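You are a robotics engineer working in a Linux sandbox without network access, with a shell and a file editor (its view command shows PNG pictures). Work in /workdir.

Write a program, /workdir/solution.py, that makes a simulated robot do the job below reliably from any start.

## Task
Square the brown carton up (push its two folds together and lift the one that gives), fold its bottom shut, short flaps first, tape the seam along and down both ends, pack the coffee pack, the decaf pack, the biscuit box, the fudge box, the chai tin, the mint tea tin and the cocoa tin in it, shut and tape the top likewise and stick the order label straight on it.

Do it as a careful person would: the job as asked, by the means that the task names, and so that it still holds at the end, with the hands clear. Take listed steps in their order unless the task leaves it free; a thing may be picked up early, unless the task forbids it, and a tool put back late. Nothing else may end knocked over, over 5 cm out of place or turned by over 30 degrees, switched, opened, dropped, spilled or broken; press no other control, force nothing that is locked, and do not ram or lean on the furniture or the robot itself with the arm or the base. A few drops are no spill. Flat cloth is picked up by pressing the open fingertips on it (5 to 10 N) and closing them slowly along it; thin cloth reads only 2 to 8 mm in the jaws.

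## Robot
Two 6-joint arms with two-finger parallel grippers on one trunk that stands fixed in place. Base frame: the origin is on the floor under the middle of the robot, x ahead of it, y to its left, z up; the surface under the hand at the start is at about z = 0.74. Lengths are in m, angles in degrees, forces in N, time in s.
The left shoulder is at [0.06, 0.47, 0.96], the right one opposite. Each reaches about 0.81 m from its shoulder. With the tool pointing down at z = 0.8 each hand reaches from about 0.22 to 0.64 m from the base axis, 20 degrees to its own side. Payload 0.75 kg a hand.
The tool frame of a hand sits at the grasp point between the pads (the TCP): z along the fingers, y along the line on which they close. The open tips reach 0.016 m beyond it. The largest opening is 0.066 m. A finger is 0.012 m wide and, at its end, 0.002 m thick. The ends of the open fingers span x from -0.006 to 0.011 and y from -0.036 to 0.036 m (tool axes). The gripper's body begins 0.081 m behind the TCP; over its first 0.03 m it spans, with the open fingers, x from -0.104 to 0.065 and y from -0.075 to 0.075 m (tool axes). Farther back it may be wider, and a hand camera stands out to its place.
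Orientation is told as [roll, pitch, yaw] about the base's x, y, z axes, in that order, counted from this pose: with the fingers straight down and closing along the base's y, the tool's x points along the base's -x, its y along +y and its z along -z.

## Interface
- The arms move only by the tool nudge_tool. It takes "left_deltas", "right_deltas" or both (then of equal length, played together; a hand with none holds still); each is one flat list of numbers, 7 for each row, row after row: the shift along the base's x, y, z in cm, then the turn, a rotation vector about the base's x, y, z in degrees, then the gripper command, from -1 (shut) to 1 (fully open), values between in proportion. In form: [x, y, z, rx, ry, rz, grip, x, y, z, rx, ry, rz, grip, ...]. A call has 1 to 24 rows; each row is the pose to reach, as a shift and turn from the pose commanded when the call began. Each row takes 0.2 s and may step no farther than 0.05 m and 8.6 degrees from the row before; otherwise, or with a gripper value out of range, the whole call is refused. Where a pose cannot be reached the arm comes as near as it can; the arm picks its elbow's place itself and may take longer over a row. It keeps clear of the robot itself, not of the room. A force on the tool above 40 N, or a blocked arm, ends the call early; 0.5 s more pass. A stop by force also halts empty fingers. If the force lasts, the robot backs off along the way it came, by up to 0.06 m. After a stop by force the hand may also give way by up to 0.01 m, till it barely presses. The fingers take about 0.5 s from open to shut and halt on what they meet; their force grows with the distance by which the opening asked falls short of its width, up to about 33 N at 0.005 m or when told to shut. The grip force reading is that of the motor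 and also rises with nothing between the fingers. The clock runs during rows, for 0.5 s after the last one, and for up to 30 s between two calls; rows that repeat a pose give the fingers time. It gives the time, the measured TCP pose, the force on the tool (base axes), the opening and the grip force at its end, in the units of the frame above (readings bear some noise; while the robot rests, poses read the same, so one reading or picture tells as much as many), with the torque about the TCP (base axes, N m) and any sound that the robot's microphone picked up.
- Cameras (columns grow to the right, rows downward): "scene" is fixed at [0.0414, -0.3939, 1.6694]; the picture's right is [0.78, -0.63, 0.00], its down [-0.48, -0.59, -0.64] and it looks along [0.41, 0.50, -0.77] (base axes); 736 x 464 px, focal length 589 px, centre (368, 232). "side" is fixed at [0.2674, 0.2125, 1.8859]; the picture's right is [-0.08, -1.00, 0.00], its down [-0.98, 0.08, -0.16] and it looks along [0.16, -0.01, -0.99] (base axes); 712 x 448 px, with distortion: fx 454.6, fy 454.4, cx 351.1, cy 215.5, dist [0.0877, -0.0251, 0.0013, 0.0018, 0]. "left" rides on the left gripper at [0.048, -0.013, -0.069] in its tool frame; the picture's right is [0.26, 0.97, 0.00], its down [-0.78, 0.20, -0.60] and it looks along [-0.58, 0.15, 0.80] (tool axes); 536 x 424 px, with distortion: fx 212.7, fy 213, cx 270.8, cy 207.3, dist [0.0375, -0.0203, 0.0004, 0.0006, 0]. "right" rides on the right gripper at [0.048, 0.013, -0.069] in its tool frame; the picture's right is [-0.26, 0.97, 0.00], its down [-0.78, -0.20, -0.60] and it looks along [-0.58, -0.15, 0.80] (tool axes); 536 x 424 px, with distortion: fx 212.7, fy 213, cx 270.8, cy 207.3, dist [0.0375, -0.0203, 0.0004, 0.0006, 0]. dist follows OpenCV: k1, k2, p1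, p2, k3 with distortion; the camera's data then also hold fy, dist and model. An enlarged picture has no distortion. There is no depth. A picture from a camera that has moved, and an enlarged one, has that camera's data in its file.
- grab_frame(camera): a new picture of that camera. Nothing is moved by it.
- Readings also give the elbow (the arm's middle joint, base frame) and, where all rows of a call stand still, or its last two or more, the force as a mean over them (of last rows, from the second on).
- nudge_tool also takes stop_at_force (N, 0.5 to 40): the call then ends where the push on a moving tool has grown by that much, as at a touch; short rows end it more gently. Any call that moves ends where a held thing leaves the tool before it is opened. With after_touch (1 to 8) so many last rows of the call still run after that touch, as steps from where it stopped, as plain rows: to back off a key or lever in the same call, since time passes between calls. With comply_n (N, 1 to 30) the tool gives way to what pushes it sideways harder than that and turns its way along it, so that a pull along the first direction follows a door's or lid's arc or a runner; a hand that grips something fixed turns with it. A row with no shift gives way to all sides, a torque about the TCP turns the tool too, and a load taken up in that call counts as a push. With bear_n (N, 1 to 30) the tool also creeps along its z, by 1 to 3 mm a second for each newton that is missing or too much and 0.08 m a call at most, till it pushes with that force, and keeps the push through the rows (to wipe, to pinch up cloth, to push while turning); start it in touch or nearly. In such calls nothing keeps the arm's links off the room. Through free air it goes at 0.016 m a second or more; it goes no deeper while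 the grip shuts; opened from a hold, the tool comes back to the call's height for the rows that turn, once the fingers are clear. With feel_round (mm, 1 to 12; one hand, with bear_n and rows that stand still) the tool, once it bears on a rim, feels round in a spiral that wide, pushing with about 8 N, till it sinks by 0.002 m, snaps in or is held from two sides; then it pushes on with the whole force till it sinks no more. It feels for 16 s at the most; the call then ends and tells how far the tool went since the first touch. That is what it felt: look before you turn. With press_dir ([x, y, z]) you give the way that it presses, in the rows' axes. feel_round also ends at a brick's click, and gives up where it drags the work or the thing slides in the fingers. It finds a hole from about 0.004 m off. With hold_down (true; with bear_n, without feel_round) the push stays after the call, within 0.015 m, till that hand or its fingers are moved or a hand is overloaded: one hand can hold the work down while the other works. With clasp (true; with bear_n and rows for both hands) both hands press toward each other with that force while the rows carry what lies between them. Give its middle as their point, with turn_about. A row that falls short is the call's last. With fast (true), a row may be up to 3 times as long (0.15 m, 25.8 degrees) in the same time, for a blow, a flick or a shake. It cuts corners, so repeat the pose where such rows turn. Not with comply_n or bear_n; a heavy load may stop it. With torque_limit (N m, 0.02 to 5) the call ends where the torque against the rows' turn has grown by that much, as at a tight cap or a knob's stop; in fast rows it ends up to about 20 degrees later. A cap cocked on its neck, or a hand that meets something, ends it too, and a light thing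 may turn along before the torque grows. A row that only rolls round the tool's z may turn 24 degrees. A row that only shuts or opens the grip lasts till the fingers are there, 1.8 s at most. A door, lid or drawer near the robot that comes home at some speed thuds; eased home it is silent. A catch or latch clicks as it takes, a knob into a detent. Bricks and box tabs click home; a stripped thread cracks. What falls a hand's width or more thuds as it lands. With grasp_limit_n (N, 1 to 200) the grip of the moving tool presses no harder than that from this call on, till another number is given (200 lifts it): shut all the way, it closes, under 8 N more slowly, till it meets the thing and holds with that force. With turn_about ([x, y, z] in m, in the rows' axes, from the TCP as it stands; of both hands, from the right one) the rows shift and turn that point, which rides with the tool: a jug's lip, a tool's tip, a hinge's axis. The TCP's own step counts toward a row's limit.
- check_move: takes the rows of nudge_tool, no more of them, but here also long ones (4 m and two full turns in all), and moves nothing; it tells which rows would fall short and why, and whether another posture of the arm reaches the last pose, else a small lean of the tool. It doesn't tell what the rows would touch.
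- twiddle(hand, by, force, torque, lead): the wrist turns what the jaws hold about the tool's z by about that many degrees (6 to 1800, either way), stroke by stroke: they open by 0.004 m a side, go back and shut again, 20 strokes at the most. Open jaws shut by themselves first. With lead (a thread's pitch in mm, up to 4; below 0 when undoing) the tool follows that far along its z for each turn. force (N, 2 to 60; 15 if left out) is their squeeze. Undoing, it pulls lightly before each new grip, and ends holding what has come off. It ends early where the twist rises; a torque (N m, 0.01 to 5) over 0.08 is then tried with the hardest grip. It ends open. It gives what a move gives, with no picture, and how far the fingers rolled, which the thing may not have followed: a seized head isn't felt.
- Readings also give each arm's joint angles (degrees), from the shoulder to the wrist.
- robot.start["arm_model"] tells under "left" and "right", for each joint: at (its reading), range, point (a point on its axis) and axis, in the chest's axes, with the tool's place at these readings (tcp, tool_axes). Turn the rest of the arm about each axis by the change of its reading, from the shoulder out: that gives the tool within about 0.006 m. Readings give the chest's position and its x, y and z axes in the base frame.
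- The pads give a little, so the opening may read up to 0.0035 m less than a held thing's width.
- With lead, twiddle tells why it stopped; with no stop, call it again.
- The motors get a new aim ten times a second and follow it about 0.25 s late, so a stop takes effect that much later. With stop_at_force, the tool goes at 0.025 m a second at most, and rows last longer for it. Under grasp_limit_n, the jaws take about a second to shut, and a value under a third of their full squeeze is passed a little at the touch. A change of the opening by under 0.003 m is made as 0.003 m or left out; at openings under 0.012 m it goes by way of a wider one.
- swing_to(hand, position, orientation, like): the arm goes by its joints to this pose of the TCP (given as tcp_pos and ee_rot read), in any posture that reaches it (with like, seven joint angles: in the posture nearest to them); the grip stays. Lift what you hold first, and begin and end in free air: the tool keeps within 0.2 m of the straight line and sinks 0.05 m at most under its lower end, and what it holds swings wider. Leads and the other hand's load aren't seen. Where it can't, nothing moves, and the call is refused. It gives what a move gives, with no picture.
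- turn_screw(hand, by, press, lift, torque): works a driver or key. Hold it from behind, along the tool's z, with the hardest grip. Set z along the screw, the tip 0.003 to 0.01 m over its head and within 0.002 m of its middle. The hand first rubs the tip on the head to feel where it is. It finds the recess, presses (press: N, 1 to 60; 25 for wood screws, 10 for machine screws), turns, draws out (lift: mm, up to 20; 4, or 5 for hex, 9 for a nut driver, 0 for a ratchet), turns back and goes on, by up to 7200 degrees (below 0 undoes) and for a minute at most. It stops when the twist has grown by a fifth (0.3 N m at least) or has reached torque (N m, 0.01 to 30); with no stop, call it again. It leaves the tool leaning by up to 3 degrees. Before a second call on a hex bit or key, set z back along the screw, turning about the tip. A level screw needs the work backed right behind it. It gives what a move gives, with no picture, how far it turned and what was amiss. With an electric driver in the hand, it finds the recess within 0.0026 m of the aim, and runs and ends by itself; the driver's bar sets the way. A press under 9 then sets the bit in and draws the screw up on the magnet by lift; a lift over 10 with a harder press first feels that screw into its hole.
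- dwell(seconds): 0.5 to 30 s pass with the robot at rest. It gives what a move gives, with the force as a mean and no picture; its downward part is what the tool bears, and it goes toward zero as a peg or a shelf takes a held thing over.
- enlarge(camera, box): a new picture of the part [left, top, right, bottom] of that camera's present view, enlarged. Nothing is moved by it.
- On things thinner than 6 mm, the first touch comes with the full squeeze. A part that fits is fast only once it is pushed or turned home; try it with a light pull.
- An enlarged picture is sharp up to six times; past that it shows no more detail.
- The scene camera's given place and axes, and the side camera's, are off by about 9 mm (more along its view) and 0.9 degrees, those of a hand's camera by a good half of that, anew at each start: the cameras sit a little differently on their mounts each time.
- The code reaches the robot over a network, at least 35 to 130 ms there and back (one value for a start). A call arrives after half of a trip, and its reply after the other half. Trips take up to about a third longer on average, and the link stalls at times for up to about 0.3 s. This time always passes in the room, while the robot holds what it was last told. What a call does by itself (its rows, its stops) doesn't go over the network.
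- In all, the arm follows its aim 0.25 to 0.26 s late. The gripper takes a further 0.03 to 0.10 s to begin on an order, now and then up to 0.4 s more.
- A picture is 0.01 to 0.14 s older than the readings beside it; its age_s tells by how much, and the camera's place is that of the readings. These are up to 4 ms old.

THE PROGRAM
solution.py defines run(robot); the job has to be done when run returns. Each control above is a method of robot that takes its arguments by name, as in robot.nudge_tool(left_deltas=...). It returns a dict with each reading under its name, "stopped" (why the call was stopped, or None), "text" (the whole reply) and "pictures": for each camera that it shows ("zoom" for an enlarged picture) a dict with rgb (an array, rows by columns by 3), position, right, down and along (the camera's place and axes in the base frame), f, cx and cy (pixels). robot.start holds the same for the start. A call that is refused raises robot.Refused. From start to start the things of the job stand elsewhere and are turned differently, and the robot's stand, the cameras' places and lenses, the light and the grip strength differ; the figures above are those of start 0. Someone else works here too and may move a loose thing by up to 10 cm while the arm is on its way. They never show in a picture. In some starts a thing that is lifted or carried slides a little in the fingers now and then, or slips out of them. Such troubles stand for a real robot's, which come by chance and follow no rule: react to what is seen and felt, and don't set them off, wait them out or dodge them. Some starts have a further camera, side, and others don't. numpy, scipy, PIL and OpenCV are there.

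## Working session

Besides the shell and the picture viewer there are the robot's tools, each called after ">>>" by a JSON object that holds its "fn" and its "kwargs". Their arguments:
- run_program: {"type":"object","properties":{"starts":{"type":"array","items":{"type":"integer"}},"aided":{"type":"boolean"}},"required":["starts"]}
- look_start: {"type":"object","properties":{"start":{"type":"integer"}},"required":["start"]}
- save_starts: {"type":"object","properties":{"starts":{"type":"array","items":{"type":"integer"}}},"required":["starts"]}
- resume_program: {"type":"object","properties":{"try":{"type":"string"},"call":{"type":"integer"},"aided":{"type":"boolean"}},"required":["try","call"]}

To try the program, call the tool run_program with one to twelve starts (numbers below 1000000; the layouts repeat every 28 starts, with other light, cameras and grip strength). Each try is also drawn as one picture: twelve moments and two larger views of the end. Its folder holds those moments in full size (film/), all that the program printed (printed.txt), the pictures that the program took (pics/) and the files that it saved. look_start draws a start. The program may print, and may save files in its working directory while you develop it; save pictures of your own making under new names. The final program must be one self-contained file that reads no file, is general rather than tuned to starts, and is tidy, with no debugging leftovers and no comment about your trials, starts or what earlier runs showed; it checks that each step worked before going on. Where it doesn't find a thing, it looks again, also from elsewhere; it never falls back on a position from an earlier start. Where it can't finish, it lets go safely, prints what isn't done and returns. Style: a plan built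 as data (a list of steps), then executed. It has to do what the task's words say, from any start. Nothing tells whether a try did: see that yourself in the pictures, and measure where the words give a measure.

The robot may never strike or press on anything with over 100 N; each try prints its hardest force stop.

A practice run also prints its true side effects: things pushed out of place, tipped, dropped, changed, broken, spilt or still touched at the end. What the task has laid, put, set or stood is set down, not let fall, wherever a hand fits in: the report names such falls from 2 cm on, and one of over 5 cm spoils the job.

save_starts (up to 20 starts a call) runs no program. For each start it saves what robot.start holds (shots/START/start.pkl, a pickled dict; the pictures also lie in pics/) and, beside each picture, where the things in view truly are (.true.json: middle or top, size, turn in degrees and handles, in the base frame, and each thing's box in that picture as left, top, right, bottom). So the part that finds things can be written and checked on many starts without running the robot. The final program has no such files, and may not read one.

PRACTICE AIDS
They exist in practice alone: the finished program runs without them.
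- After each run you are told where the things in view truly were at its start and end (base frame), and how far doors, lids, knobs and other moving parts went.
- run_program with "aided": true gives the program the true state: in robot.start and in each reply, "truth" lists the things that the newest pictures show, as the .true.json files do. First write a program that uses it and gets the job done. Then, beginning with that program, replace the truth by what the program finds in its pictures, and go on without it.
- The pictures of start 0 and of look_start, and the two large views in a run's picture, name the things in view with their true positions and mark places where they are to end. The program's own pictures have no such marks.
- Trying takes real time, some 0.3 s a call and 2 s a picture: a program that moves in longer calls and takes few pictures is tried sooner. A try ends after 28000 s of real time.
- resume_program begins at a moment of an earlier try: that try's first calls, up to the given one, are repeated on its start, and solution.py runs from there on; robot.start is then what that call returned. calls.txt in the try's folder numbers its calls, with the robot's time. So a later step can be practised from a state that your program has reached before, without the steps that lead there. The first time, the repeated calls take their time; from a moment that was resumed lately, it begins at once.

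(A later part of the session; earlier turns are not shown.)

```bash
cd /workdir && sed -n 1,520p solution.py
```

```text
"""Squares up, shuts, tapes, packs and labels a carton with two arms, by what the hands' cameras show.

From the bottom up: geometry, a model of the soft arms, finding things in pictures, calibration, moving,
the job's steps with their checks, and at the end the PLAN that lists them and `run`, which carries it out.
"""
import math
import re
from functools import partial
from itertools import product
import numpy as np
import cv2
from scipy.spatial.transform import Rotation
from scipy.spatial import ConvexHull

# ---------------------------------------------------------------- geometry

X, Y, Z = np.eye(3)
DOWN = np.diag([-1.0, 1.0, -1.0])


def vec(*a):
    return np.array(a, float)


def unit(v):
    v = np.asarray(v, float)
    return v / np.linalg.norm(v)


def norm(v):
    return float(np.linalg.norm(v))


def from_turn(v):
    """The rotation of a rotation vector in degrees."""
    return cv2.Rodrigues(np.radians(v))[0]


def rot(axis, deg):
    return from_turn(unit(axis) * deg)


def turn_of(R):
    """The rotation vector of a rotation, in degrees."""
    return np.degrees(Rotation.from_matrix(R).as_rotvec())


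def heading(deg):
    return vec(math.cos(math.radians(deg)), math.sin(math.radians(deg)), 0.0)


def wrap(deg, period=360.0):
    return (deg + period / 2) % period - period / 2


class Pose:
    """A rigid transform: a point and three axes (the columns of R)."""

    def __init__(self, p=(0, 0, 0), R=None):
        self.p = np.array(p, float)
        self.R = np.eye(3) if R is None else np.array(R, float)

    def __matmul__(self, other):
        if isinstance(other, Pose):
            return Pose(self.p + self.R @ other.p, self.R @ other.R)
        return np.asarray(other, float) @ self.R.T + self.p

    def inv(self):
        return Pose(-self.R.T @ self.p, self.R.T)

    def shifted(self, d):
        return Pose(self.p + d, self.R)

    def back(self, distance):
        return self.shifted(-distance * self.R[:, 2])

    def turned(self, axis, deg, about=None):
        about = self.p if about is None else about
        Q = rot(axis, deg)
        return Pose(about + Q @ (self.p - about), Q @ self.R)

    def toward(self, other, t):
        return Pose(self.p + t * (other.p - self.p), from_turn(t * turn_of(other.R @ self.R.T)) @ self.R)

    def gap(self, other):
        return norm(other.p - self.p), norm(turn_of(other.R @ self.R.T))

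    def is_near(self, other, distance, angle):
        return bool(np.all(np.array(self.gap(other)) < (distance, angle)))


def tool_axes(along, closing):
    """Tool axes with the fingers along one direction, closing as near as can be along another."""
    z = unit(along)
    y = unit(closing - z * np.dot(closing, z))
    return np.column_stack([np.cross(y, z), y, z])


def lean(tilt, toward):
    """A direction tilted from straight down toward a heading."""
    return heading(toward) * math.sin(math.radians(tilt)) - Z * math.cos(math.radians(tilt))


def fingertip(point, axes, off=0.0):
    """The tool pose that has a fingertip, so far off the middle along the closing line, at a point."""
    return Pose(point - axes @ vec(0.0025, off, 0.016), axes)


def jaws(width):
    """The gripper command for an opening."""
    return float(np.clip(width / 0.033 - 1, -1, 1))


# ---------------------------------------------------------------- arms

UPPER_ARM, UPPER_BEND, FOREARM, HAND = 0.3059, 11.31, 0.300, 0.200
JOINT_DRAG = vec(0.13, 0.62, 0.40, 0.28, 0.18, 0.22)  # degrees by which friction holds each joint back
JOINT_STIFFNESS = vec(1.25, 5.5, 4.8, 1.0, 2.1, 0.8)  # N m for each degree
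MOST_GIVE = 7.0  # degrees; a joint that lags more counts as blocked
# the corners of the hand's rail, its two cameras and its motor, in tool axes
HAND_HULL = np.array([[x, y, z] for x in (-0.02, 0.02) for y in (-0.075, -0.04, 0.04, 0.075) for z in (-0.081, -0.111)]
                     + [[0.065, y, z] for y in (-0.025, 0.025) for z in (-0.06, -0.095)]
                     + [[x, y, z] for x in (-0.104, -0.065) for y in (-0.025, 0.025) for z in (-0.095, -0.145)]
                     + [[x, y, z] for x in (-0.035, 0.035) for y in (-0.035, 0.035) for z in (-0.14, -0.19, -0.235)])
# balls (x, y, z, radius) that cover one finger, counted from its pad, and the rest of the hand, in tool axes
FINGER_BALLS = np.array([[0.0025, 0.001, 0.011, 0.006], [0.002, 0.006, -0.012, 0.010], [0, 0.011, -0.036, 0.014], [0, 0.015, -0.06, 0.019]])
HAND_BALLS = np.array([[0, y, -0.098, 0.026] for y in (-0.055, -0.02, 0.02, 0.055)]
                      + [[0.045, 0, -0.078, 0.028], [-0.082, 0, -0.12, 0.035], [-0.045, 0, -0.11, 0.02],
                         [0, 0, -0.14, 0.042], [0, 0, -0.19, 0.045], [0, 0, -0.22, 0.048]])
BEAM_FRONT, BEAM_TOP, SHOULDER_RADIUS = 0.174, 0.85, 0.095  # the beam that carries the arms, and their feet on it
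JOINT_RANGE = np.array([[-175, 175], [-104, 70], [2, 178], [-175, 175], [-105, 126], [-175, 175]], float)


class Arm:
    """One arm: its kinematics, its last reading and the pose that it is told to hold."""

    def __init__(self, name, start):
        self.name = name
        self.side = 1.0 if name == "left" else -1.0
        self.shoulder = np.array(start["arm_model"][name]["point"][1]) + start["chest position"]
        self.offsets, self.lens = np.zeros(6), Pose()
        self.grey = self.clear = self.tips = None
        self.read(start)
        self.aim, self.sent = self.pose, self.told
        self.sag, self.sense, self.load = np.zeros(6), np.zeros(6), np.zeros(3)
        self.grip = 1.0 if self.opening > 0.06 else -1.0
        self.carry()

    def carry(self, thing=None, in_hand=None):
        """Notes what the hand holds and its pose in tool axes, and so its shape, its weight and the point that it pushes with."""
        self.holds, self.in_hand = thing, in_hand
        if thing:
            self.carried = np.column_stack([in_hand @ thing.balls[:, :3], thing.balls[:, 3]])
            self.weight, self.centre, self.contact = thing.weight, in_hand @ thing.centre, in_hand @ thing.contact
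        else:
            self.carried, self.weight, self.centre, self.contact = np.zeros((0, 4)), 0.0, np.zeros(3), np.zeros(3)

    def read(self, reply):
        get = lambda key: reply[self.name + "_" + key]
        self.told = Pose(get("tcp_pos"), Rotation.from_euler("xyz", get("ee_rot"), degrees=True).as_matrix() @ DOWN)
        self.joints = np.delete(np.array(get("joint angles"), float), 2)
        self.pose = self.correction(self.joints) @ self.told
        self.force = np.array(get("force"), float)
        self.torque = np.array(get("ft_torque"), float)
        self.opening = get("opening")

    def correction(self, q):
        """What the joints' offsets do to the tool's pose in this posture."""
        return self.chain(q + self.offsets)[2] @ self.chain(q)[2].inv()

    def posture(self, pose, near):
        """The joint readings, nearest to the given ones, at which the tool truly has this pose."""
        q = min(self.postures(pose)[0], key=lambda q: np.abs(wrap(q - near)).sum())
        return q - self.offsets

    def give(self, q, force):
        """By how much the joints give way when the tool pushes with a force and bears what it carries."""
        if not (force.any() or self.weight):
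            return np.zeros(6)
        work = lambda tool: (tool @ self.contact) @ force + (tool @ self.centre)[2] * self.weight
        at = work(self.chain(q)[2])
        give = vec(*[work(self.chain(q + step)[2]) - at for step in np.degrees(1e-4) * np.eye(6)]) / 1e-4 / JOINT_STIFFNESS
        return give * MOST_GIVE / max(MOST_GIVE, np.abs(give).max())

    def order(self, pose, force, before):
        """The pose to command, so that the tool truly gets to this one and pushes there with a force, and its posture."""
        q = self.posture(pose, before)
        self.sense = np.clip(self.sense + wrap(q - before) / 0.1, -1, 1)
        lead = self.chain(q + JOINT_DRAG * self.sense + self.give(q, force))[2] @ self.chain(q + self.offsets)[2].inv()
        order = lead @ pose
        return Pose(order.p + self.sag[:3], from_turn(self.sag[3:]) @ order.R), q

    def learn_sag(self):
        """Takes what a free move fell short by as the arm's sag."""
        miss = np.r_[self.aim.p - self.pose.p, turn_of(self.aim.R @ self.pose.R.T)]
        most = vec(0.012, 0.012, 0.03, 6, 6, 6)
        self.sag = np.clip(self.sag + 0.8 * miss, -most, most)

    def felt(self):
        """The force on the point of contact, from the joints' torques less their friction and the weight carried."""
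        q = self.joints + self.offsets
        tool = self.chain(q)[2]
        moved = [self.chain(q + step)[2] for step in np.degrees(1e-4) * np.eye(6)]
        rates = lambda point: np.array([other @ point - tool @ point for other in moved]) / 1e-4
        spins = np.radians([turn_of(other.R @ tool.R.T) for other in moved]) / 1e-4
        friction = JOINT_DRAG * JOINT_STIFFNESS
        torques = rates(np.zeros(3)) @ self.force + spins @ self.torque + rates(self.centre)[:, 2] * self.weight + friction * self.sense
        trust = 1 / (friction * (1 - 0.7 * np.abs(self.sense)))
        return np.linalg.lstsq(np.vstack([rates(self.contact) * trust[:, None], np.eye(3) / 10]), np.r_[torques * trust, 0, 0, 0], rcond=None)[0]

    def slack(self, pose):
        """How many degrees (or thrice as many millimetres) the arm has to spare at this pose; below 0 it can't take it."""
        (q, _), span = self.postures(pose)
        q, hull = q - self.offsets, pose @ HAND_HULL
        beam = min(np.maximum(hull[:, 0] - BEAM_FRONT, hull[:, 2] - BEAM_TOP).min(),
                   np.maximum(np.hypot(*(hull - self.shoulder)[:, :2].T) - SHOULDER_RADIUS, hull[:, 2] - self.shoulder[2] - 0.04).min())
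        return min((q - JOINT_RANGE[:, 0]).min(), (JOINT_RANGE[:, 1] - q).min(), q[4] - 8,
                   (UPPER_ARM + FOREARM - 0.003 - span) / 0.003, beam / 0.003)

    def chain(self, q):
        """The elbow, the wrist and the tool pose at these joint angles."""
        base = rot(Z, -self.side * q[0])
        elbow = self.shoulder + base @ rot(Y, q[1] + UPPER_BEND) @ Z * UPPER_ARM
        fore = base @ rot(Y, q[1] + q[2])
        wrist = elbow + fore @ Z * FOREARM
        R = fore @ rot(Z, -self.side * q[3]) @ rot(Y, q[4]) @ rot(Z, -self.side * q[5])
        return elbow, wrist, Pose(wrist + R @ Z * HAND, R)

    def balls(self, q, opening, laden=True):
        """Balls that cover the arm at these joint angles, and what it carries."""
        elbow, wrist, tool = self.chain(q)
        finger = FINGER_BALLS + vec(0, opening / 2, 0, 0)
        hand = np.vstack([finger, finger * vec(1, -1, 1, 1), HAND_BALLS] + [self.carried] * laden)
        share = np.linspace(0.2, 1, 5)[:, None]
        links = np.vstack([self.shoulder + share * (elbow - self.shoulder), wrist + share * (elbow - wrist)])
        return np.vstack([tool @ hand[:, :3], links]), np.r_[hand[:, 3], np.full(len(links), 0.045)]

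    def postures(self, pose):
        """The two sets of joint angles (elbow up) that give a tool pose, and how far the wrist is stretched out."""
        w = pose.p - pose.R[:, 2] * HAND - self.shoulder
        span = norm(w)
        d = min(max(span, 0.05), UPPER_ARM + FOREARM - 1e-6)
        yaw = math.degrees(math.atan2(w[1], w[0]))
        lean = math.degrees(math.atan2(math.hypot(w[0], w[1]), w[2]))
        inner = math.degrees(math.acos((UPPER_ARM ** 2 + d * d - FOREARM ** 2) / (2 * UPPER_ARM * d)))
        bend = math.degrees(math.acos((d * d - UPPER_ARM ** 2 - FOREARM ** 2) / (2 * UPPER_ARM * FOREARM)))
        q1, q2 = lean - inner - UPPER_BEND, bend + UPPER_BEND
        M = (rot(Z, yaw) @ rot(Y, q1 + q2)).T @ pose.R
        b = math.degrees(math.acos(min(1.0, max(-1.0, M[2, 2]))))
        a = math.degrees(math.atan2(M[1, 2], M[0, 2]))
        c = math.degrees(math.atan2(M[2, 1], -M[2, 0]))
        s = -self.side
        return [vec(s * yaw, q1, q2, wrap(s * a), b, wrap(s * c)),
                vec(s * yaw, q1, q2, wrap(s * a + 180), -b, wrap(s * c + 180))], span


# ---------------------------------------------------------------- pictures

TABLE = 0.74


class View:
    """A picture with the camera that took it."""

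    def __init__(self, data, arm=None):
        self.rgb = np.ascontiguousarray(data["rgb"])
        R = np.column_stack([data["right"], data["down"], data["along"]])
        self.pose = self.told = Pose(data["position"], Rotation.from_matrix(R).as_matrix())
        self.K = np.array([[data["f"], 0, data["cx"]], [0, data.get("fy", data["f"]), data["cy"]], [0, 0, 1.0]])
        self.dist = np.array(data.get("dist", np.zeros(5)), float)
        self.size = np.array(self.rgb.shape[1::-1])
        self.clear = np.ones(self.rgb.shape[:2], bool)
        self.arm, self.masks = arm, {}
        if arm:
            self.joints = arm.joints
            self.in_hand = arm.told.inv() @ self.told
            self.tool = arm.chain(arm.joints)[2].inv() @ arm.told
            self.place()

    def place(self):
        """Puts a hand camera where the arm's calibration says it was."""
        arm = self.arm
        self.pose = arm.chain(self.joints + arm.offsets)[2] @ self.tool @ arm.lens @ self.in_hand

    def grey(self):
        """Samples of the table's colour."""
        grid = np.array([[x, y, TABLE] for x in np.arange(0.3, 0.62, 0.01) for y in np.arange(-0.6, 0.6, 0.01)])
        rgb = self.at(self.rgb, self.project(grid[self.sees(grid)])).astype(float)
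        return rgb[(rgb.min(1) > 0.75 * rgb.max(1)) & (rgb.max(1) > 45)]

    def balance(self, grey):
        """Scales the colours so that the table is 1 in each."""
        self.light = cv2.GaussianBlur((self.rgb / grey).astype(np.float32), (0, 0), 0.7)
        self.hsv = cv2.cvtColor(self.light, cv2.COLOR_RGB2HSV)

    def at(self, picture, pixels):
        px = np.clip(pixels.astype(int), 0, self.size - 1)
        return picture[px[:, 1], px[:, 0]]

    def sees(self, points, margin=2):
        c, px = self.pose.inv() @ points, self.project(points)
        ahead = c[:, 2] > 0.55 * np.hypot(c[:, 0], c[:, 1]) + 0.01
        return ahead & np.all((px > margin) & (px < self.size - margin), 1) & self.at(self.clear, px)

    def project(self, points):
        c = self.pose.inv() @ np.atleast_2d(points)
        depth = np.maximum(c[:, 2], 1e-3)
        x, y = c[:, 0] / depth, c[:, 1] / depth
        k1, k2, p1, p2, k3 = self.dist
        r2 = np.minimum(x * x + y * y, 3.0)
        g = 1 + r2 * (k1 + r2 * (k2 + r2 * k3))
        u = x * g + 2 * p1 * x * y + p2 * (r2 + 2 * x * x)
        v = y * g + 2 * p2 * x * y + p1 * (r2 + 2 * y * y)
        return np.column_stack([u * self.K[0, 0] + self.K[0, 2], v * self.K[1, 1] + self.K[1, 2]])

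    def sights(self, pixels):
        """The directions of pixels, in the camera's axes."""
        if not len(pixels):
            return np.zeros((0, 3))
        n = cv2.undistortPoints(np.asarray(pixels, float).reshape(-1, 1, 2), self.K, self.dist).reshape(-1, 2)
        return units(np.column_stack([n, np.ones(len(n))]))


def units(v):
    return v / np.linalg.norm(v, axis=-1, keepdims=True)


class Colour:
    """A hue with the saturation and brightness (the table's is 1) that go with it."""

    def __init__(self, hue, spread, saturation, brightness=(0.15, 9.0), tint=None):
        self.hue, self.spread, self.saturation, self.brightness = hue, spread, saturation, brightness
        rgb = cv2.cvtColor(np.float32([[[hue, 1, 1]]]), cv2.COLOR_HSV2RGB)[0, 0]
        self.tint = np.float32(unit(rgb - rgb.mean()) if tint is None else tint)

    def mask(self, view, pale=False):
        """Where a picture shows it; a pale face, seen aslant, counts only if that is asked for."""
        least = min(self.saturation[0], 0.33) if pale else self.saturation[0]
        if (self, least) not in view.masks:
            h, s, v = cv2.split(view.hsv)
            view.masks[self, least] = ((np.abs(wrap(h - self.hue)) <= self.spread) & (s >= least) & (s <= self.saturation[1])
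                                       & (v >= self.brightness[0]) & (v <= self.brightness[1]))
        return view.masks[self, least]


CARD = Colour(32, 11, (0.24, 0.66))
VIVID = Colour(0, 180, (0.35, 1))
ROLL = Colour(31, 11, (0.33, 1))
RED = Colour(3, 11, (0.36, 1))
BLACK = Colour(0, 180, (0, 0.4), (0, 0.55), tint=-np.ones(3) / 6)
DARK = Colour(0, 180, (0, 0.4), (0, 0.4))
WHITE = Colour(0, 180, (0, 0.25), (1.15, 9), tint=np.ones(3) / 6)

# ---------------------------------------------------------------- shapes


def block(size, at=(0, 0, 0), rounded=0.0):
    """The corners of a block that stands on the point given."""
    signs = np.array([[a, b, c] for a in (-1, 1) for b in (-1, 1) for c in (-1, 1)])
    cuts = 0.586 * rounded * (1 - np.eye(3)) if rounded else np.zeros((1, 3))
    return np.vstack([signs * (np.array(size) / 2 - cut) for cut in cuts]) + at + Z * size[2] / 2


def drum(radius, height, at):
    return np.array([heading(a) * radius + Z * z for a in range(0, 360, 15) for z in (0, height)]) + at


def edges_of(points):
    """The edges of a convex body: for each, its two ends and the normals of its two faces."""
    hull = ConvexHull(points)
    normal = hull.equations[:, :3]
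    return np.array([[*points[np.delete(corners, k)], normal[i], normal[j]]
                     for i, corners in enumerate(hull.simplices) for k, j in enumerate(hull.neighbors[i])
                     if i < j and normal[i] @ normal[j] < 0.999])


def border(a, b, face, outward):
    """The free edge of a thin sheet."""
    return [a, b, face, unit(0.05 * outward - face)]


class Thing:
    """A rigid thing of coloured parts, [(colour, edges), ...].

    It is searched for by blocks, [(colour, size, foot), ...], and kept clear of by its bulk, (size, foot);
    in a hand, by balls that cover it.
    """

    def __init__(self, name, parts, blocks, period=180, bulk=None):
        self.name, self.parts, self.blocks, self.period = name, parts, blocks, period
        self.size, self.foot = map(np.array, bulk or blocks[0][1:])
        self.state = self.pose = None
        self.pieces, self.on_table, self.has_fallen = [self], True, False
        self.weight, self.centre, self.contact = 0.8, Z * self.size[2] / 2, np.zeros(3)
        self.balls = np.array([[*self.centre + x * (self.size[0] - self.size[1]) * X, 0.03] for x in (-0.5, 0, 0.5)])

    def arrange(self, state):
        """Stands it on the table at (x, y, yaw), or as much higher as a fourth number says."""
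        self.state = np.array(state, float)
        self.pose = Pose(vec(*state[:2], TABLE + sum(state[3:])), rot(Z, state[2]))

    def tip(self):
        """Lays a packet or a tin on its side, or back on its bottom."""
        (colour, edges), (length, width, height) = self.parts[0], self.size
        self.size, self.centre, self.period = vec(length, height, width), Z * width / 2, 90 if length == height else 180
        self.parts = [(colour, edges[..., [0, 2, 1]] + np.outer([1, 1, 0, 0], [0, -height / 2, width / 2]))]
        self.blocks = [(colour, self.size, self.foot)]

    def bulk(self):
        return [(self.pose @ Pose(self.foot + Z * self.size[2] / 2), self.size)] if self.pose and self.on_table else []

    def gap(self, point):
        """How far from a point its bulk lies, seen from above."""
        return norm(np.maximum(np.abs(self.pose.inv() @ vec(*point[:2], TABLE) - self.foot) - self.size / 2, 0)[:2])

    def shadow(self, view):
        return np.zeros(view.clear.shape, bool)


def place_of(pose):
    return vec(*pose.p[:2], math.degrees(math.atan2(pose.R[1, 0], pose.R[0, 0])))


def packet(name, size, colour, rounded=0.0):
    return Thing(name, [(colour, edges_of(block(size, rounded=rounded)))], [(colour, size, (0, 0, 0))])


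def tin(name, colour):
    shape = np.vstack([block((0.0454, 0.0454, 0.001)), block((0.0474, 0.0474, 0.0001), (0, 0, 0.0357))])
    return Thing(name, [(colour, edges_of(shape))], [(colour, (0.048, 0.048, 0.036), (0, 0, 0))], 90)


def goods():
    return [packet("coffee pack", (0.095, 0.048, 0.034), BLACK, 0.006),
            packet("decaf pack", (0.095, 0.048, 0.034), Colour(223, 14, (0.42, 1)), 0.0065),
            packet("biscuit box", (0.1, 0.045, 0.03), Colour(43, 7, (0.62, 1))),
            packet("fudge box", (0.075, 0.045, 0.028), Colour(338, 12, (0.28, 0.8))),
            tin("chai tin", RED),
            tin("mint tea tin", Colour(115, 30, (0.22, 1))),
            tin("cocoa tin", Colour(22, 7, (0.55, 1)))]


def flat_carton():
    """The flat carton about its middle: the flaps' edges lie along y, the folds along x."""
    edges = [border(vec(0.137 * s, -0.202, 0.0138), vec(0.137 * s, 0.032, 0.0138), Z, s * X) for s in (-1, 1)]
    for y, low, high in ((-0.204, 0.006, 0.0138), (0.203, 0.0005, 0.008)):
        edges += [[vec(-0.045, y, z), vec(0.045, y, z), face, Y * np.sign(y)] for z, face in ((low, -Z), (high, Z))]
        edges += [[vec(0.055 * s, y - 0.001 * np.sign(y), z), vec(0.128 * s, y - 0.001 * np.sign(y), z), face, Y * np.sign(y)]
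                  for s in (-1, 1) for z, face in ((low, -Z), (high, Z))]
    return Thing("flat carton", [(CARD, np.array(edges))], [(CARD, (0.272, 0.407, 0.004), (0, 0, 0.006))])


class Gun(Thing):
    """The tape gun, about the middle of its outline as it lies on its side: x runs from the handle to the roller."""

    def __init__(self):
        handle, roll = (RED, (0.1305, 0.022, 0.03), (-0.08825, -0.017, 0.014)), (0.036, 0.0085, 0.005)
        parts = [(RED, block(*handle[1:], 0.006)), (ROLL, drum(0.054, 0.048, roll)), (RED, drum(0.0357, 0.001, roll + 0.0474 * Z))]
        super().__init__("tape gun", [(colour, edges_of(shape)) for colour, shape in parts],
                         [handle, (RED, (0.06, 0.06, 0.002), (*roll[:2], 0.052))], 360, ((0.307, 0.125, 0.058), (0, 0, 0)))
        crown = np.array([edge for edge in self.parts[1][1] if edge[:2, 1].min() > 0.02])
        self.upright = False
        self.other_looks = [self.parts[0], (ROLL, crown)], [(RED, (0.1305, 0.03, 0.01), (-0.086, 0, 0.015)), (ROLL, (0.105, 0.05, 0.02), (0.035, 0, 0.055))]
        self.weight, self.centre, self.contact = 5.5, vec(0.025, -0.005, 0.029), vec(0.1415, -0.0505, 0.029)
        self.balls = np.array([[x, -0.017, 0.029, 0.02] for x in (-0.14, -0.11, -0.08)]
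                              + [[0.036, 0.0085, 0.029, 0.06], [0.095, -0.025, 0.029, 0.035], [0.138, -0.044, 0.029, 0.032]])

    def arrange(self, state):
        super().arrange(state)
        if self.upright:
            self.pose = self.pose @ Pose((0, 0.029, 0.0457), rot(Y, -6.7) @ rot(X, 90))

    def tip(self):
        """Stands it on its roller and the end of its handle, or lays it back on its side."""
        self.upright = not self.upright
        (self.parts, self.blocks), self.other_looks = self.other_looks, (self.parts, self.blocks)


def order_label(height=0.075):
    """The label, so high over the table, with the bulk of its feeder: x runs from its free end inward."""
    size, foot = (0.114, 0.076, 0.0002), (0, 0, height)
    label = Thing("order label", [(WHITE, edges_of(block(size, foot)))], [(WHITE, size, foot)], 180, ((0.15, 0.11, height), (0.018, 0, 0)))
    label.weight, label.balls = 0.0, np.array([[0, 0, height - drop, 0.045] for drop in (0.015, 0.05)])
    return label


LENGTH, WIDTH, FLAP, BOARD = 0.24, 0.17, 0.086, 0.0035
SPANS, HINGES = vec(WIDTH, LENGTH, WIDTH, LENGTH), vec(0.047, 0.051, 0.047, 0.051)  # of the walls toward +x, +y, -x and -y
PANELS = np.column_stack([np.r_[SPANS + 2 * BOARD, SPANS - 0.006, SPANS - 0.006], np.full(12, BOARD), np.r_[2 * HINGES, np.full(8, FLAP)]])
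SEAM = np.array([[x, 0, BOARD / 2] for x in np.linspace(-0.11, 0.11, 23)])
FLAT = 2  # the angle between the walls of the flat carton
SHEAR, LOWER, UPPER, SHORT, LONG = 3, [4, 5, 6, 7], [8, 9, 10, 11], [8, 10], [9, 11]  # places in the carton's state


class Carton:
    """Four walls and eight flaps; its x runs along the long walls, its z along the tube.

    Its state holds x, y, yaw, the angle between the walls and how far each flap is folded in. Lying, it is
    placed by the wall that it lies on, else by its middle. A flap has the same number as a piece and in the state.
    """

    name = "carton"

    def __init__(self):
        self.pieces = [Thing("panel", [(CARD, edges_of(block(size)))], [(CARD, size, (0, 0, 0))]) for size in PANELS]
        self.state = self.pose = None
        self.lying = self.on_table = True

    def arrange(self, state):
        self.state = np.array(state, float)
        facing, across = heading(90 - state[SHEAR]), heading(180 - state[SHEAR])
        outward = np.tile([facing, Y, -facing, -Y], (3, 1))
        middles = np.tile([X * LENGTH, across * WIDTH, -X * LENGTH, -across * WIDTH], (3, 1)) / 2 + outward * BOARD / 2
        folds = np.radians(np.r_[np.zeros(4), state[4:]])[:, None]
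        up = np.repeat([Z, -Z, Z], 4, 0) * np.cos(folds) - outward * np.sin(folds)
        along = np.cross(Z, outward)
        R = rot(Z, state[2]) @ (np.column_stack([Y, Z, X]) if self.lying else np.eye(3))
        axes = R @ np.stack([along, np.cross(up, along), up], 2)
        feet = (middles + np.r_[-HINGES, -HINGES, HINGES][:, None] * Z) @ R.T
        corners = feet[:, None] + (np.array([[-0.5, 0, 0], [0.5, 0, 0], [0.5, 0, 1], [-0.5, 0, 1]]) * PANELS[:, None]) @ axes.transpose(0, 2, 1)
```

```bash
cd /workdir && sed -n 521,1000p solution.py
```

```text
        lowest = (corners[..., 2].min(1) - np.abs(axes[:, 2, 1]) * BOARD / 2).min()
        self.pose = Pose(vec(*(state[:2] - self.lying * (R @ middles[3])[:2]), TABLE - lowest), R)
        self.corners = corners + self.pose.p
        for piece, foot, own in zip(self.pieces, feet, axes):
            piece.pose = Pose(self.pose.p + foot, own)

    def expect(self, places, values):
        state = self.state.copy()
        state[places] = values
        self.arrange(state)

    @property
    def ground(self):
        """The frame on the table by which it is placed."""
        return Pose(vec(*self.state[:2], TABLE), rot(Z, self.state[2]))

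    @property
    def top(self):
        """The frame in the middle between the upper long flaps' hinges."""
        return self.pose @ Pose(Z * HINGES[1])

    def bulk(self):
        return [block for piece in self.pieces for block in piece.bulk()] if self.on_table else []

    def shadow(self, view, shrink=1):
        """Where a picture, made so many times smaller, should show it."""
        mask = np.zeros(view.size[::-1] // shrink, np.uint8)
        for corners in view.project(self.corners.reshape(-1, 3)).reshape(-1, 4, 2):
            cv2.fillConvexPoly(mask, np.int32(16 * np.clip(corners / shrink - 0.5, -1500, 1500)), 1, shift=4)
        return mask > 0


# ---------------------------------------------------------------- fitting


def solve(misses, x, sigma, soft, rounds=4, likely=None):
    """Makes the misses small, paying little heed to those well over `soft`; x keeps within about sigma of what is likely."""
    likely, x = x if likely is None else likely, np.array(x, float)
    for _ in range(rounds):
        r = misses(x)
        J = np.column_stack([(misses(x + 1e-3 * step) - r) / 1e-3 for step in np.diag(sigma)])
        weight = 0.25 / (soft ** 2 + r ** 2)
        step = np.linalg.solve(J.T @ (J * weight[:, None]) + np.eye(len(x)), -J.T @ (weight * r) - (x - likely) / sigma)
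        x += step * sigma
        if np.abs(step).max() < 0.003:
            break
    return x, misses(x)


def trace(view, thing, reach, covered=None):
    """Finds a thing's outline within so many pixels of where it should be, but where other pieces cover the background.

    Gives rows of (sight, edge's start, edge's end), and for how many it looked.
    """
    found, sought = [np.zeros((0, 3, 3))], 0
    eye = thing.pose.inv() @ view.pose.p
    for colour, edges in thing.parts:
        a, b, one, other = edges.transpose(1, 0, 2)
        rim = np.sum(one * (eye - a), 1) * np.sum(other * (eye - a), 1) < 0
        a, b, out = a[rim], b[rim], (one + other)[rim]
        across = units(np.cross(a - eye, b - eye))
        flip = (np.sum(across * out, 1) < 0)[:, None]
        a, b, across = np.where(flip, b, a), np.where(flip, a, b), np.where(flip, -across, across)
        length = view.K[0, 0] * np.linalg.norm(units(a - eye) - units(b - eye), axis=1)
        count = np.where(length < 3, 0, np.ceil(np.sqrt(length / 2))).astype(int)
        if not count.sum():
            continue
        which = np.repeat(np.arange(len(a)), count)
        points = a[which] + (b - a)[which] * np.concatenate([(np.arange(n) + 1) / (n + 1) for n in count])[:, None]
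        px = view.project(thing.pose @ points)
        normal = units(view.project(thing.pose @ (points + 1e-4 * across[which])) - px + 1e-9)
        open_to_view = view.sees(thing.pose @ points, 5) & view.at(view.clear, px + 3 * normal)
        if covered is not None:
            open_to_view &= ~(view.at(covered, px + 2.5 * normal) | view.at(covered, px + 6 * normal))
        steps = np.arange(-reach - 3, reach + 3.1, 0.5)
        line = np.float32(px[:, None] + steps[:, None] * normal[:, None] - 0.5)
        tint = cv2.remap(view.light, line[..., 0], line[..., 1], cv2.INTER_LINEAR) @ colour.tint
        fall = np.minimum(tint[:, 3:-9], tint[:, 1:-11] + 0.05) - np.maximum(tint[:, 9:-3], tint[:, 12:])
        best, rows = 6 + np.argmax(fall * (1 - 0.2 * np.abs(steps[6:-6]) / reach), 1), np.arange(len(px))
        near = tint[rows[:, None], best[:, None] + np.arange(-4, 5)]
        slope = np.maximum(-np.diff(near, axis=1), 0) ** 2 + 1e-12
        px = px + normal * (steps[best] + slope @ np.arange(-1.75, 1.8, 0.5) / slope.sum(1))[:, None]
        own = colour.mask(view, pale=True)
        open_to_view &= view.at(view.clear, px + 3 * normal)
        if colour is not BLACK:
            open_to_view &= ~view.at(DARK.mask(view), px + 3 * normal)
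        ok = open_to_view & (fall[rows, best - 6] > 0.045) & (view.at(own, px - 1.5 * normal) | view.at(own, px - 2.5 * normal))
        found.append(np.stack([view.sights(px[ok]), a[which][ok], b[which][ok]], 1))
        sought += open_to_view.sum()
    return np.concatenate(found), sought


def off_edge(view, thing, traced):
    """By how many pixels traced points lie outside the thing's edges."""
    eye = thing.pose.inv() @ view.pose
    across = units(np.cross(traced[:, 1] - eye.p, traced[:, 2] - eye.p))
    return view.K[0, 0] * np.sum(across * (traced[:, 0] @ eye.R.T), 1)


def paint(views, colour, heights, cells):
    """For places on the table: 1 where the views agree on a body of this colour between two heights, -1 where on none."""
    votes, weights = 0.0, 0.1
    for view in views:
        mask = cv2.morphologyEx(colour.mask(view).astype(np.uint8), cv2.MORPH_CLOSE, np.ones((5, 5))) > 0
        levels = [np.column_stack([cells, np.full(len(cells), TABLE + z)]) for z in heights]
        seen = np.array([view.sees(points) for points in levels])
        filled = np.all(~seen | [view.at(mask, view.project(points)) for points in levels], 0)
        steep = np.maximum(units(view.pose.p - levels[0])[:, 2], 0) ** 2
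        weight = steep * np.where(filled, seen.mean(0), 1.0)
        votes, weights = votes + weight * (2.0 * filled - 1), weights + weight
    return votes / weights


def search(views, thing, area, avoid=(), cell=0.004):
    """The likeliest place (x, y, yaw) of a thing within an area (two corners), and how well it fits, from 0 to 1."""
    reach = max(norm(np.abs(foot[:2]) + np.array(size[:2]) / 2) for _, size, foot in thing.blocks) + 0.015
    half = math.ceil(reach / cell)
    xs, ys = (np.arange(low - half * cell, high + half * cell, cell) for low, high in zip(*area))
    cells = np.stack(np.meshgrid(xs, ys, indexing="ij"), -1)
    maps = [np.float32(paint(views, colour, (foot[2] + 0.25 * size[2], foot[2] + size[2]), cells.reshape(-1, 2))).reshape(cells.shape[:2])
            for colour, size, foot in thing.blocks]
    free = np.ones(cells.shape[:2], bool)
    for at, radius in avoid:
        free &= np.linalg.norm(cells - at[:2], axis=-1) > radius
    local = np.stack(np.meshgrid(*[np.arange(-half, half + 1) * cell] * 2, indexing="ij"), -1)
    best = (None, -np.inf)
    for yaw in np.arange(-thing.period / 2, thing.period / 2, min(15.0, 0.6 / reach)):
        fit = 0.0
        for (_, size, foot), painted in zip(thing.blocks, maps):
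            beyond = (np.abs(local @ rot(Z, yaw)[:2, :2] - foot[:2]) - np.array(size[:2]) / 2).max(-1)
            core, ring = (beyond < 0) & (beyond > -0.03), (beyond > 0.002) & (beyond < 0.012)
            fit = fit + cv2.filter2D(painted, -1, np.float32(core / core.sum() - ring / ring.sum()), borderType=cv2.BORDER_CONSTANT)
        fit = np.where(free, fit / 2 / len(maps), -1)[half:-half, half:-half]
        i, j = np.unravel_index(np.argmax(fit), fit.shape)
        if fit[i, j] > best[1]:
            best = (vec(*cells[i + half, j + half], yaw), float(fit[i, j]))
    return best


def refine(views, thing, sigma=(0.05, 0.05, 10)):
    """Fits a thing's state, where sigma lets it vary, to its outline; gives the share of the outline in view that fits."""
    sigma, state = np.array(sigma, float), thing.state.copy()
    free = sigma > 0
    likely = state[free]
    for reach, soft in ((9, 3.0), (5, 1.2), (3, 0.6)):
        shadows = [thing.shadow(view) for view in views]
        traces = [(view, piece, *trace(view, piece, reach, covered)) for view, covered in zip(views, shadows) for piece in thing.pieces]
        if sum(len(t[2]) for t in traces) < 8:
            return 0.0

        def misses(x):
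            state[free] = x
            thing.arrange(state)
            return np.concatenate([off_edge(*t[:3]) for t in traces if len(t[2])])
        left = solve(misses, state[free], sigma[free], soft, likely=likely)[1]
    rim = max(2, 0.5 / norm(views[0].pose.p - thing.pose.p))  # from close by, a rounded edge shows pale
    return float(np.sum((left > -rim) & (left < 2)) / (sum(t[3] for t in traces) + 3))


def climb(score, state, sigma):
    """Steps a state, by ever smaller shares of sigma, to where the score is greatest."""
    best = score(state)
    for size in (1, 0.5, 0.25, 0.12):
        before = -np.inf
        while best > before:
            before = best
            for step in size * np.diag(sigma)[sigma > 0]:
                best, state = max([(best, state)] + [(score(trial), trial) for trial in (state + step, state - step)], key=lambda t: t[0])
    return state


def match(views, carton, sigma, lookalikes):
    """Lays the carton over the card that the views show, from afar; gives the share of it in view that shows as card.

    What lies within the points of a lookalike doesn't count.
    """
    likely, maps = carton.state, []
    for view in views:
        card = CARD.mask(view)
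        shown = np.float32(np.where(card, 1, -1) * (view.clear & (card | ~(BLACK.mask(view) | VIVID.mask(view)))))
        for points in lookalikes:
            if view.sees(points).any():
                cv2.fillConvexPoly(shown, cv2.convexHull(np.int32(np.clip(view.project(points), -1500, 1500))), 0)
        area = (4 * norm(view.pose.p - carton.pose.p) / view.K[0, 0]) ** 2
        maps.append(area * cv2.resize(shown, tuple(view.size // 4), interpolation=cv2.INTER_AREA))
    under = lambda: np.concatenate([shown[carton.shadow(view, 4)] for view, shown in zip(views, maps)])

    def score(state):
        carton.arrange(state)
        return under().sum() - np.repeat([2e-4, 5e-4], [4, 8]) @ (np.abs(state - likely) / np.maximum(sigma, 1e-9))
    state = climb(score, likely, sigma * (np.arange(12) < 3))
    for flap in LONG + SHORT if sigma[UPPER].any() else []:
        state = max((np.where(np.arange(12) == flap, fold, state) for fold in (state[flap], 0, 30, 60, 90)), key=score)
    carton.arrange(climb(score, state, sigma))
    return float(np.maximum(under(), 0).sum() / (np.abs(under()).sum() + 1e-4))


def taped_share(views, top, line):
    """The share of some points in the top's frame that show tape: it is redder than the card on both sides."""
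    def redness(view, side):
        rgb = np.mean([view.at(view.light, view.project(top @ (np.array(line) + y * Y))) for y in side + np.linspace(-0.008, 0.008, 5)], 0)
        return np.log((rgb[:, 0] + 0.01) / (rgb[:, 1] + 0.01))
    shown = [view.sees(top @ line) & (redness(view, 0) > np.maximum(redness(view, 0.048), redness(view, -0.048)) + 0.055) for view in views]
    return float(np.mean(np.any(shown, 0)))


# ---------------------------------------------------------------- calibration

BENCH = ((0.2, -0.7), (0.8, 0.8))  # the part of the table that the arms can work on
FINGERTIPS = np.array([[0.0085, -0.0328, 0.016], [0.0085, 0.0328, 0.016]])
ARM_SIGMA = np.r_[np.full(6, 3.0), np.full(3, 0.005), np.full(3, 0.4)]


def around(at, radius):
    return (at[0] - radius, at[1] - radius), (at[0] + radius, at[1] + radius)


def study_hand(arm, views):
    """Learns a hand camera's colour balance and where it sees the open fingers."""
    arm.grey = np.median(np.vstack([view.grey() for view in views]), 0)
    bright = np.sort([view.rgb.max(2) for view in views], 0)[-2] / arm.grey.mean()
    dark = cv2.resize(np.float32(bright), None, fx=4, fy=4, interpolation=cv2.INTER_CUBIC) < 0.65
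    outlines = sorted(cv2.findContours(np.uint8(dark), cv2.RETR_EXTERNAL, cv2.CHAIN_APPROX_NONE)[0], key=len)[-2:]
    outlines = sorted(((c[:, 0] + 0.5) / 4 for c in outlines), key=lambda c: c[:, 0].mean())
    arm.tips = views[0].sights([c[np.argmax(c @ vec(0.55 * inward + 0.25 * arm.side, -1))] for c, inward in zip(outlines, (1, -1))])
    arm.clear = cv2.dilate(np.uint8(cv2.GaussianBlur(bright, (3, 3), 0) < 0.55), np.ones((3, 3))) == 0
    for view in views:
        view.balance(arm.grey)
        view.clear = arm.clear


def tip_misses(view):
    seen = (view.arm.lens @ view.in_hand).inv() @ FINGERTIPS
    return view.K[0, 0] * (seen[:, :2] / seen[:, 2:] - view.arm.tips[:, :2] / view.arm.tips[:, 2:]).ravel()


def adjust(arms, views, things, misses, soft, tips=0.7):
    """Fits both arms' joint offsets, their cameras' seats and the things' places to what was seen."""
    own = [next(view for view in views if view.arm is arm) for arm in arms]

    def all_misses(x):
        for arm, numbers in zip(arms, x[:24].reshape(2, 12)):
            arm.offsets, arm.lens = numbers[:6], Pose(numbers[6:9], from_turn(numbers[9:]))
        for view in views:
            view.place()
        for thing, place in zip(things, x[24:].reshape(-1, 3)):
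            thing.arrange(place)
        return np.concatenate([misses()] + [tip_misses(view) * soft / tips for view in own] * 4)

    x = np.concatenate([np.r_[arm.offsets, arm.lens.p, turn_of(arm.lens.R)] for arm in arms] + [thing.state for thing in things])
    sigma = np.r_[ARM_SIGMA, ARM_SIGMA, np.tile([0.05, 0.05, 10], len(things))]
    solve(all_misses, x, sigma, soft, likely=np.r_[np.zeros(24), x[24:]])


def keep_clear_of(things):
    """Circles on the table that the things fill."""
    return [(thing.pose @ vec(*foot), max(size[:2]) / 2 + 0.06) for thing in things for _, size, foot in thing.blocks]


def spot(views, thing, avoid):
    """Where most single views find a thing, with each view's own finding; nothing if none does."""
    finds = [(view, *search([view], thing, BENCH, avoid, 0.008)) for view in views]
    finds = [find for find in finds if find[2] > 0.45]
    if not finds:
        return []
    near = lambda find: [other for other in finds if norm(other[1][:2] - find[1][:2]) < 0.08]
    finds = near(max(finds, key=lambda find: sum(fit - 0.4 for _, _, fit in near(find)) + find[2]))
    thing.arrange(max(finds, key=lambda find: find[2])[1])
    return finds


def calibrate(arms, views, gun, carton, items):
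    """Finds the things and the arms' errors together; a thing that isn't found is left without a pose."""
    sightings = {gun: spot(views, gun, [])}
    taken = keep_clear_of([gun] if gun.pose else [])
    sightings.update({thing: spot(views, thing, taken) for thing in [carton] + items if thing.blocks[0][0] is not BLACK})
    middle = lambda thing: vec(0, 0, thing.blocks[0][2][2] + thing.blocks[0][1][2] / 2)
    marks = [(view, thing, view.project(vec(*place[:2], TABLE) + middle(thing))[0])
             for thing, finds in sightings.items() for view, place, _ in finds]
    things = [thing for thing, finds in sightings.items() if finds]
    for soft in (10, 3):
        adjust(arms, views, things, lambda: np.concatenate([v.project(t.pose @ middle(t))[0] - px for v, t, px in marks]), soft)
    for thing in things:
        thing.arrange(search(views, thing, around(thing.state, 0.04))[0])
    for reach, soft in ((9, 3.0), (5, 1.2), (3, 0.6)):
        traces = [(view, thing, trace(view, thing, reach)[0]) for view in views for thing in things]
        traces = [t for t in traces if len(t[2]) > 2]
        adjust(arms, views, things, lambda: np.concatenate([off_edge(*t) for t in traces]), soft)
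    for thing in things:
        if refine(views, thing) < 0.5:
            thing.state = thing.pose = None


# ---------------------------------------------------------------- moving

ROW_TIME, MOST_ROWS, ROW_LIMIT = 0.2, 24, vec(0.049, 8.5)
JOINT_SWEEP = vec(1, 1, 1, 0.6, 0.6, 0.55)  # how much each joint moves the hand, by comparison
EASY_RANGE = np.array([[-90, 110], [-60, 62], [50, 160], [-165, 165], [15, 118], [-168, 168]], float)


class Failed(Exception):
    """A step can't be done."""


class Overload(Failed):
    """A move was stopped by force; it has the rows that are left, {arm: [(pose, grip, force), ...]}."""

    def __init__(self, why, rows):
        super().__init__(why)
        self.rows = rows


class Rig:
    """Moves the two arms along paths of absolute poses."""

    def __init__(self, robot, obstacles):
        self.robot, self.obstacles = robot, obstacles
        self.left, self.right = Arm("left", robot.start), Arm("right", robot.start)
        self.arms = [self.left, self.right]
        self.reply, self.sounds = robot.start, []

    def take(self, reply):
        """Takes in the readings and sounds of a reply; fails if the call was cut short."""
        self.reply = reply
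        self.sounds += [sound for line in reply["text"].splitlines() if line.startswith("heard:") for sound in line[6:].replace(",", " ").split()]
        for arm in self.arms:
            arm.read(reply)
        short = np.array(re.findall(r"short by ([\d.]+) m and ([\d.]+) degrees", reply["text"]), float).reshape(-1, 2)
        stopped = reply.get("stopped") or ("a pose was out of reach" if np.any(short > (0.012, 4)) else None)
        if stopped:
            for arm in self.arms:
                arm.aim, arm.sent, arm.sense, arm.load = arm.pose, arm.told, np.zeros(6), np.zeros(3)
            raise Failed(stopped)

    def other(self, arm):
        return self.arms[arm is self.left]

    def wait(self, seconds):
        self.take(self.robot.dwell(seconds=seconds))

    def play(self, rows, touching=(), **options):
        """Plays {arm: [(pose, grip, force), ...]}, all of one length."""
        orders = {}
        for arm, own in rows.items():
            q, orders[arm] = arm.posture(arm.aim if arm in touching else arm.pose, arm.joints), [arm.sent]
            for pose, _, force in own:
                order, q = arm.order(pose, force, q)
                orders[arm].append(order)
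        steps = []
        for k in range(len(own)):
            n = math.ceil(max((np.array(o[k].gap(o[k + 1])) / ROW_LIMIT).max() for o in orders.values()) + 1e-9)
            steps += [(k, (i + 1) / n) for i in range(n)]
        size = math.ceil(len(steps) / math.ceil(len(steps) / MOST_ROWS))
        for first in range(0, len(steps), size):
            args = dict(options)
            for arm, own in rows.items():
                numbers = args[arm.name + "_deltas"] = []
                for k, share in steps[first:first + size]:
                    order = orders[arm][k].toward(orders[arm][k + 1], share)
                    numbers += map(float, [*(100 * (order.p - arm.sent.p)), *turn_of(order.R @ arm.sent.R.T), own[k][1]])
                arm.sent, (arm.aim, arm.grip, arm.load) = order, own[k]
            try:
                self.take(self.robot.nudge_tool(**args))
            except Failed as stop:
                row = re.search(r"row (\d+).*force on the tool", str(stop))
                if not row:
                    raise
                k = steps[first + max(int(row[1]) - 2, 0)][0]
                raise Overload(str(stop), {arm: own[k:] for arm, own in rows.items()})
        for arm in rows:
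            if arm not in touching:
                arm.learn_sag()

    def follow(self, paths, speed=0.2, spin=40.0, grips=None, loads=None, hold=0, tries=3, **options):
        """Moves arms in step through {arm: [pose, ...]}, at so many m/s and degrees/s at most.

        `grips` and `loads` give an arm's gripper command and the force with which it is to push, for all of its poses or for each.
        The joints' friction adds to the force that is read, so a push that is stopped by force goes on more gently.
        """
        rows = {arm: [] for arm in paths}
        legs = max(len(p) for p in paths.values())
        filled = lambda first, rest: [first] + list(rest) + [rest[-1]] * (legs - len(rest))
        way = {arm: filled(arm.aim, p) for arm, p in paths.items()}
        load = {arm: filled(arm.load, np.atleast_2d((loads or {}).get(arm, np.zeros(3)))) for arm in paths}
        for k in range(legs):
            gaps = np.array([[*way[arm][k].gap(way[arm][k + 1]), norm(load[arm][k + 1] - load[arm][k])] for arm in paths])
            n = max(1, math.ceil((gaps / vec(speed, spin, 15.0)).max() / ROW_TIME - 1e-6))
            for arm in paths:
                grip = np.broadcast_to((grips or {}).get(arm, arm.grip), legs)[k]
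                rows[arm] += [(way[arm][k].toward(way[arm][k + 1], t), grip, (1 - t) * load[arm][k] + t * load[arm][k + 1])
                              for t in np.arange(1, n + 1) / n]
        for r in rows.values():
            r += [r[-1]] * hold
        pushing = {arm: [(arm.aim, arm.grip, arm.load)] for arm in self.arms if arm.load.any()}
        try:
            self.play(rows, **options)
        except Overload as stop:
            if tries == 1 or not any(own[0][2].any() for own in stop.rows.values()):
                raise
            poses, grips, forces = ({arm: [row[k] for row in own] for arm, own in {**pushing, **stop.rows}.items()} for k in range(3))
            self.follow(poses, min(speed, 0.06), spin, grips, {arm: 0.85 * np.array(own) for arm, own in forces.items()},
                        tries=tries - 1, **{**options, "touching": list(poses)})

    def move(self, arm, *poses, grip=None, load=None, **options):
        self.follow({arm: poses}, grips={} if grip is None else {arm: grip}, loads={} if load is None else {arm: load}, **options)

    def push(self, arm, *poses, speed=0.05, **options):
        """A move in touch with something."""
        self.move(arm, *poses, speed=speed, touching=[arm], **options)

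    def settle(self, *arms, within=0.0015):
        """Trims free arms onto their aims."""
        for _ in range(3):
            off = [arm for arm in arms if norm(arm.aim.p - arm.pose.p) > within]
            if off:
                self.follow({arm: [arm.aim] for arm in off})

    def grip(self, arm, width, hold=3, **options):
        """Opens or shuts the jaws where they are; gives the opening that they reach."""
        self.push(arm, arm.aim, grip=jaws(width), load=arm.load, hold=hold, **options)
        return arm.opening

    def clearance(self, arm, opening, blocks=None):
        """A function that gives the free room round an arm at some joint angles, or at a pose.

        That is for the bare arm among some blocks, or else for the arm and its load among all there is.
        """
        other = self.other(arm)
        others, radii = (np.zeros((0, 3)), np.zeros(0)) if blocks else other.balls(other.joints + other.offsets, other.opening)
        at, axes, half = (np.array(part) for part in zip(*[(pose.p, pose.R, np.array(size) / 2) for pose, size in blocks or self.obstacles()]))

        def room(q):
            points, own = arm.balls(arm.postures(q)[0][0] if isinstance(q, Pose) else q, opening, not blocks)
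            beyond = np.abs((points - at[:, None]) @ axes) - half[:, None]
            apart = np.linalg.norm(np.maximum(beyond, 0), axis=2) + np.minimum(beyond.max(2), 0)
            between = np.linalg.norm(points - others[:, None], axis=2) - radii[:, None] - 0.01
            return (np.vstack([apart, between]) - own).min()
        return room

    def route(self, arm, pose, opening, margin=0.025):
        """Joint angles along a free way to a pose, straight in the joint angles but for a detour or two; nothing if there is none."""
        room = self.clearance(arm, opening)
        first, last = arm.posture(arm.aim, arm.joints) + arm.offsets, arm.postures(pose)[0][0]
        ends = [(q, room(q) - 0.002) for q in (first, last)]
        steps = lambda a, b, size: np.linspace(a, b, 1 + math.ceil(np.abs((b - a) * JOINT_SWEEP).max() / size + 1e-6))[1:]
        needed = lambda q: min(margin, *[spare + 0.0008 * max(0, np.abs((q - end) * JOINT_SWEEP).max() - 3) for end, spare in ends])
        free = lambda a, b: all(room(q) > needed(q) for size in (12, 2.5) for q in steps(a, b, size))
        is_open = lambda q: (arm.chain(q)[1] - arm.shoulder) @ heading(-arm.side * q[0]) > 0.14 and room(q) > margin
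        length = lambda way: np.linalg.norm(np.diff(way, axis=0) * JOINT_SWEEP, axis=1).sum()
        dice = np.random.default_rng(0)
        detour = lambda t, spread: np.clip(first + t * (last - first) + dice.normal(0, spread, 6) * vec(1, 1, 1, 1.3, 1.3, 2), *EASY_RANGE.T)
        ways = [[first, last]] + sorted(([first, detour(dice.random(), dice.uniform(5, 30)), last] for _ in range(300)), key=length)
        ways += sorted(([first, detour(0.1, 20), detour(0.9, 20), last] for _ in range(600)), key=length)
        for way in ways:
            if all(map(is_open, way[1:-1])) and all(free(a, b) for a, b in zip(way, way[1:])):
                return np.vstack([first] + [steps(a, b, 1) for a, b in zip(way, way[1:])])
        return None

    def travel(self, paths, grip=None, speed=0.22, spin=40.0):
        """Takes arms clear of everything to the first poses of {arm: [pose, ...]}, and straight on through the others.

        The grip is for empty hands.
        """
        opening = lambda arm: max(arm.opening, 0.033 * (1 + (-1 if grip is None else grip)))
        ways = {arm: self.route(arm, path[0], opening(arm)) for arm, path in paths.items()}
        blocked = [arm for arm in ways if ways[arm] is None]
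        if len(blocked) == len(ways):
            raise Failed("the %s hand has no free way" % blocked[0].name)
        ways = {arm: paced(arm, way, 0.9 * ROW_TIME * vec(speed, spin)) for arm, way in ways.items() if arm not in blocked}
        if blocked or (len(ways) == 2 and meet(ways)):
            for arm in sorted(paths, key=lambda arm: arm in blocked):
                self.travel({arm: paths[arm]}, grip, speed, spin)
        else:
            self.follow({arm: [arm.chain(q)[2] for q in way[:-1]] + list(paths[arm]) for arm, way in ways.items()},
                        speed, spin, {arm: grip for arm in ways if grip is not None and not arm.holds})

    def vantage(self, arm, target, eyes):
        """The handiest pose that has an arm's camera look at a target from one of some places, the first ones by choice."""
        room, options = self.clearance(arm, 0.066), []
        for rank, eye in enumerate(eyes):
```

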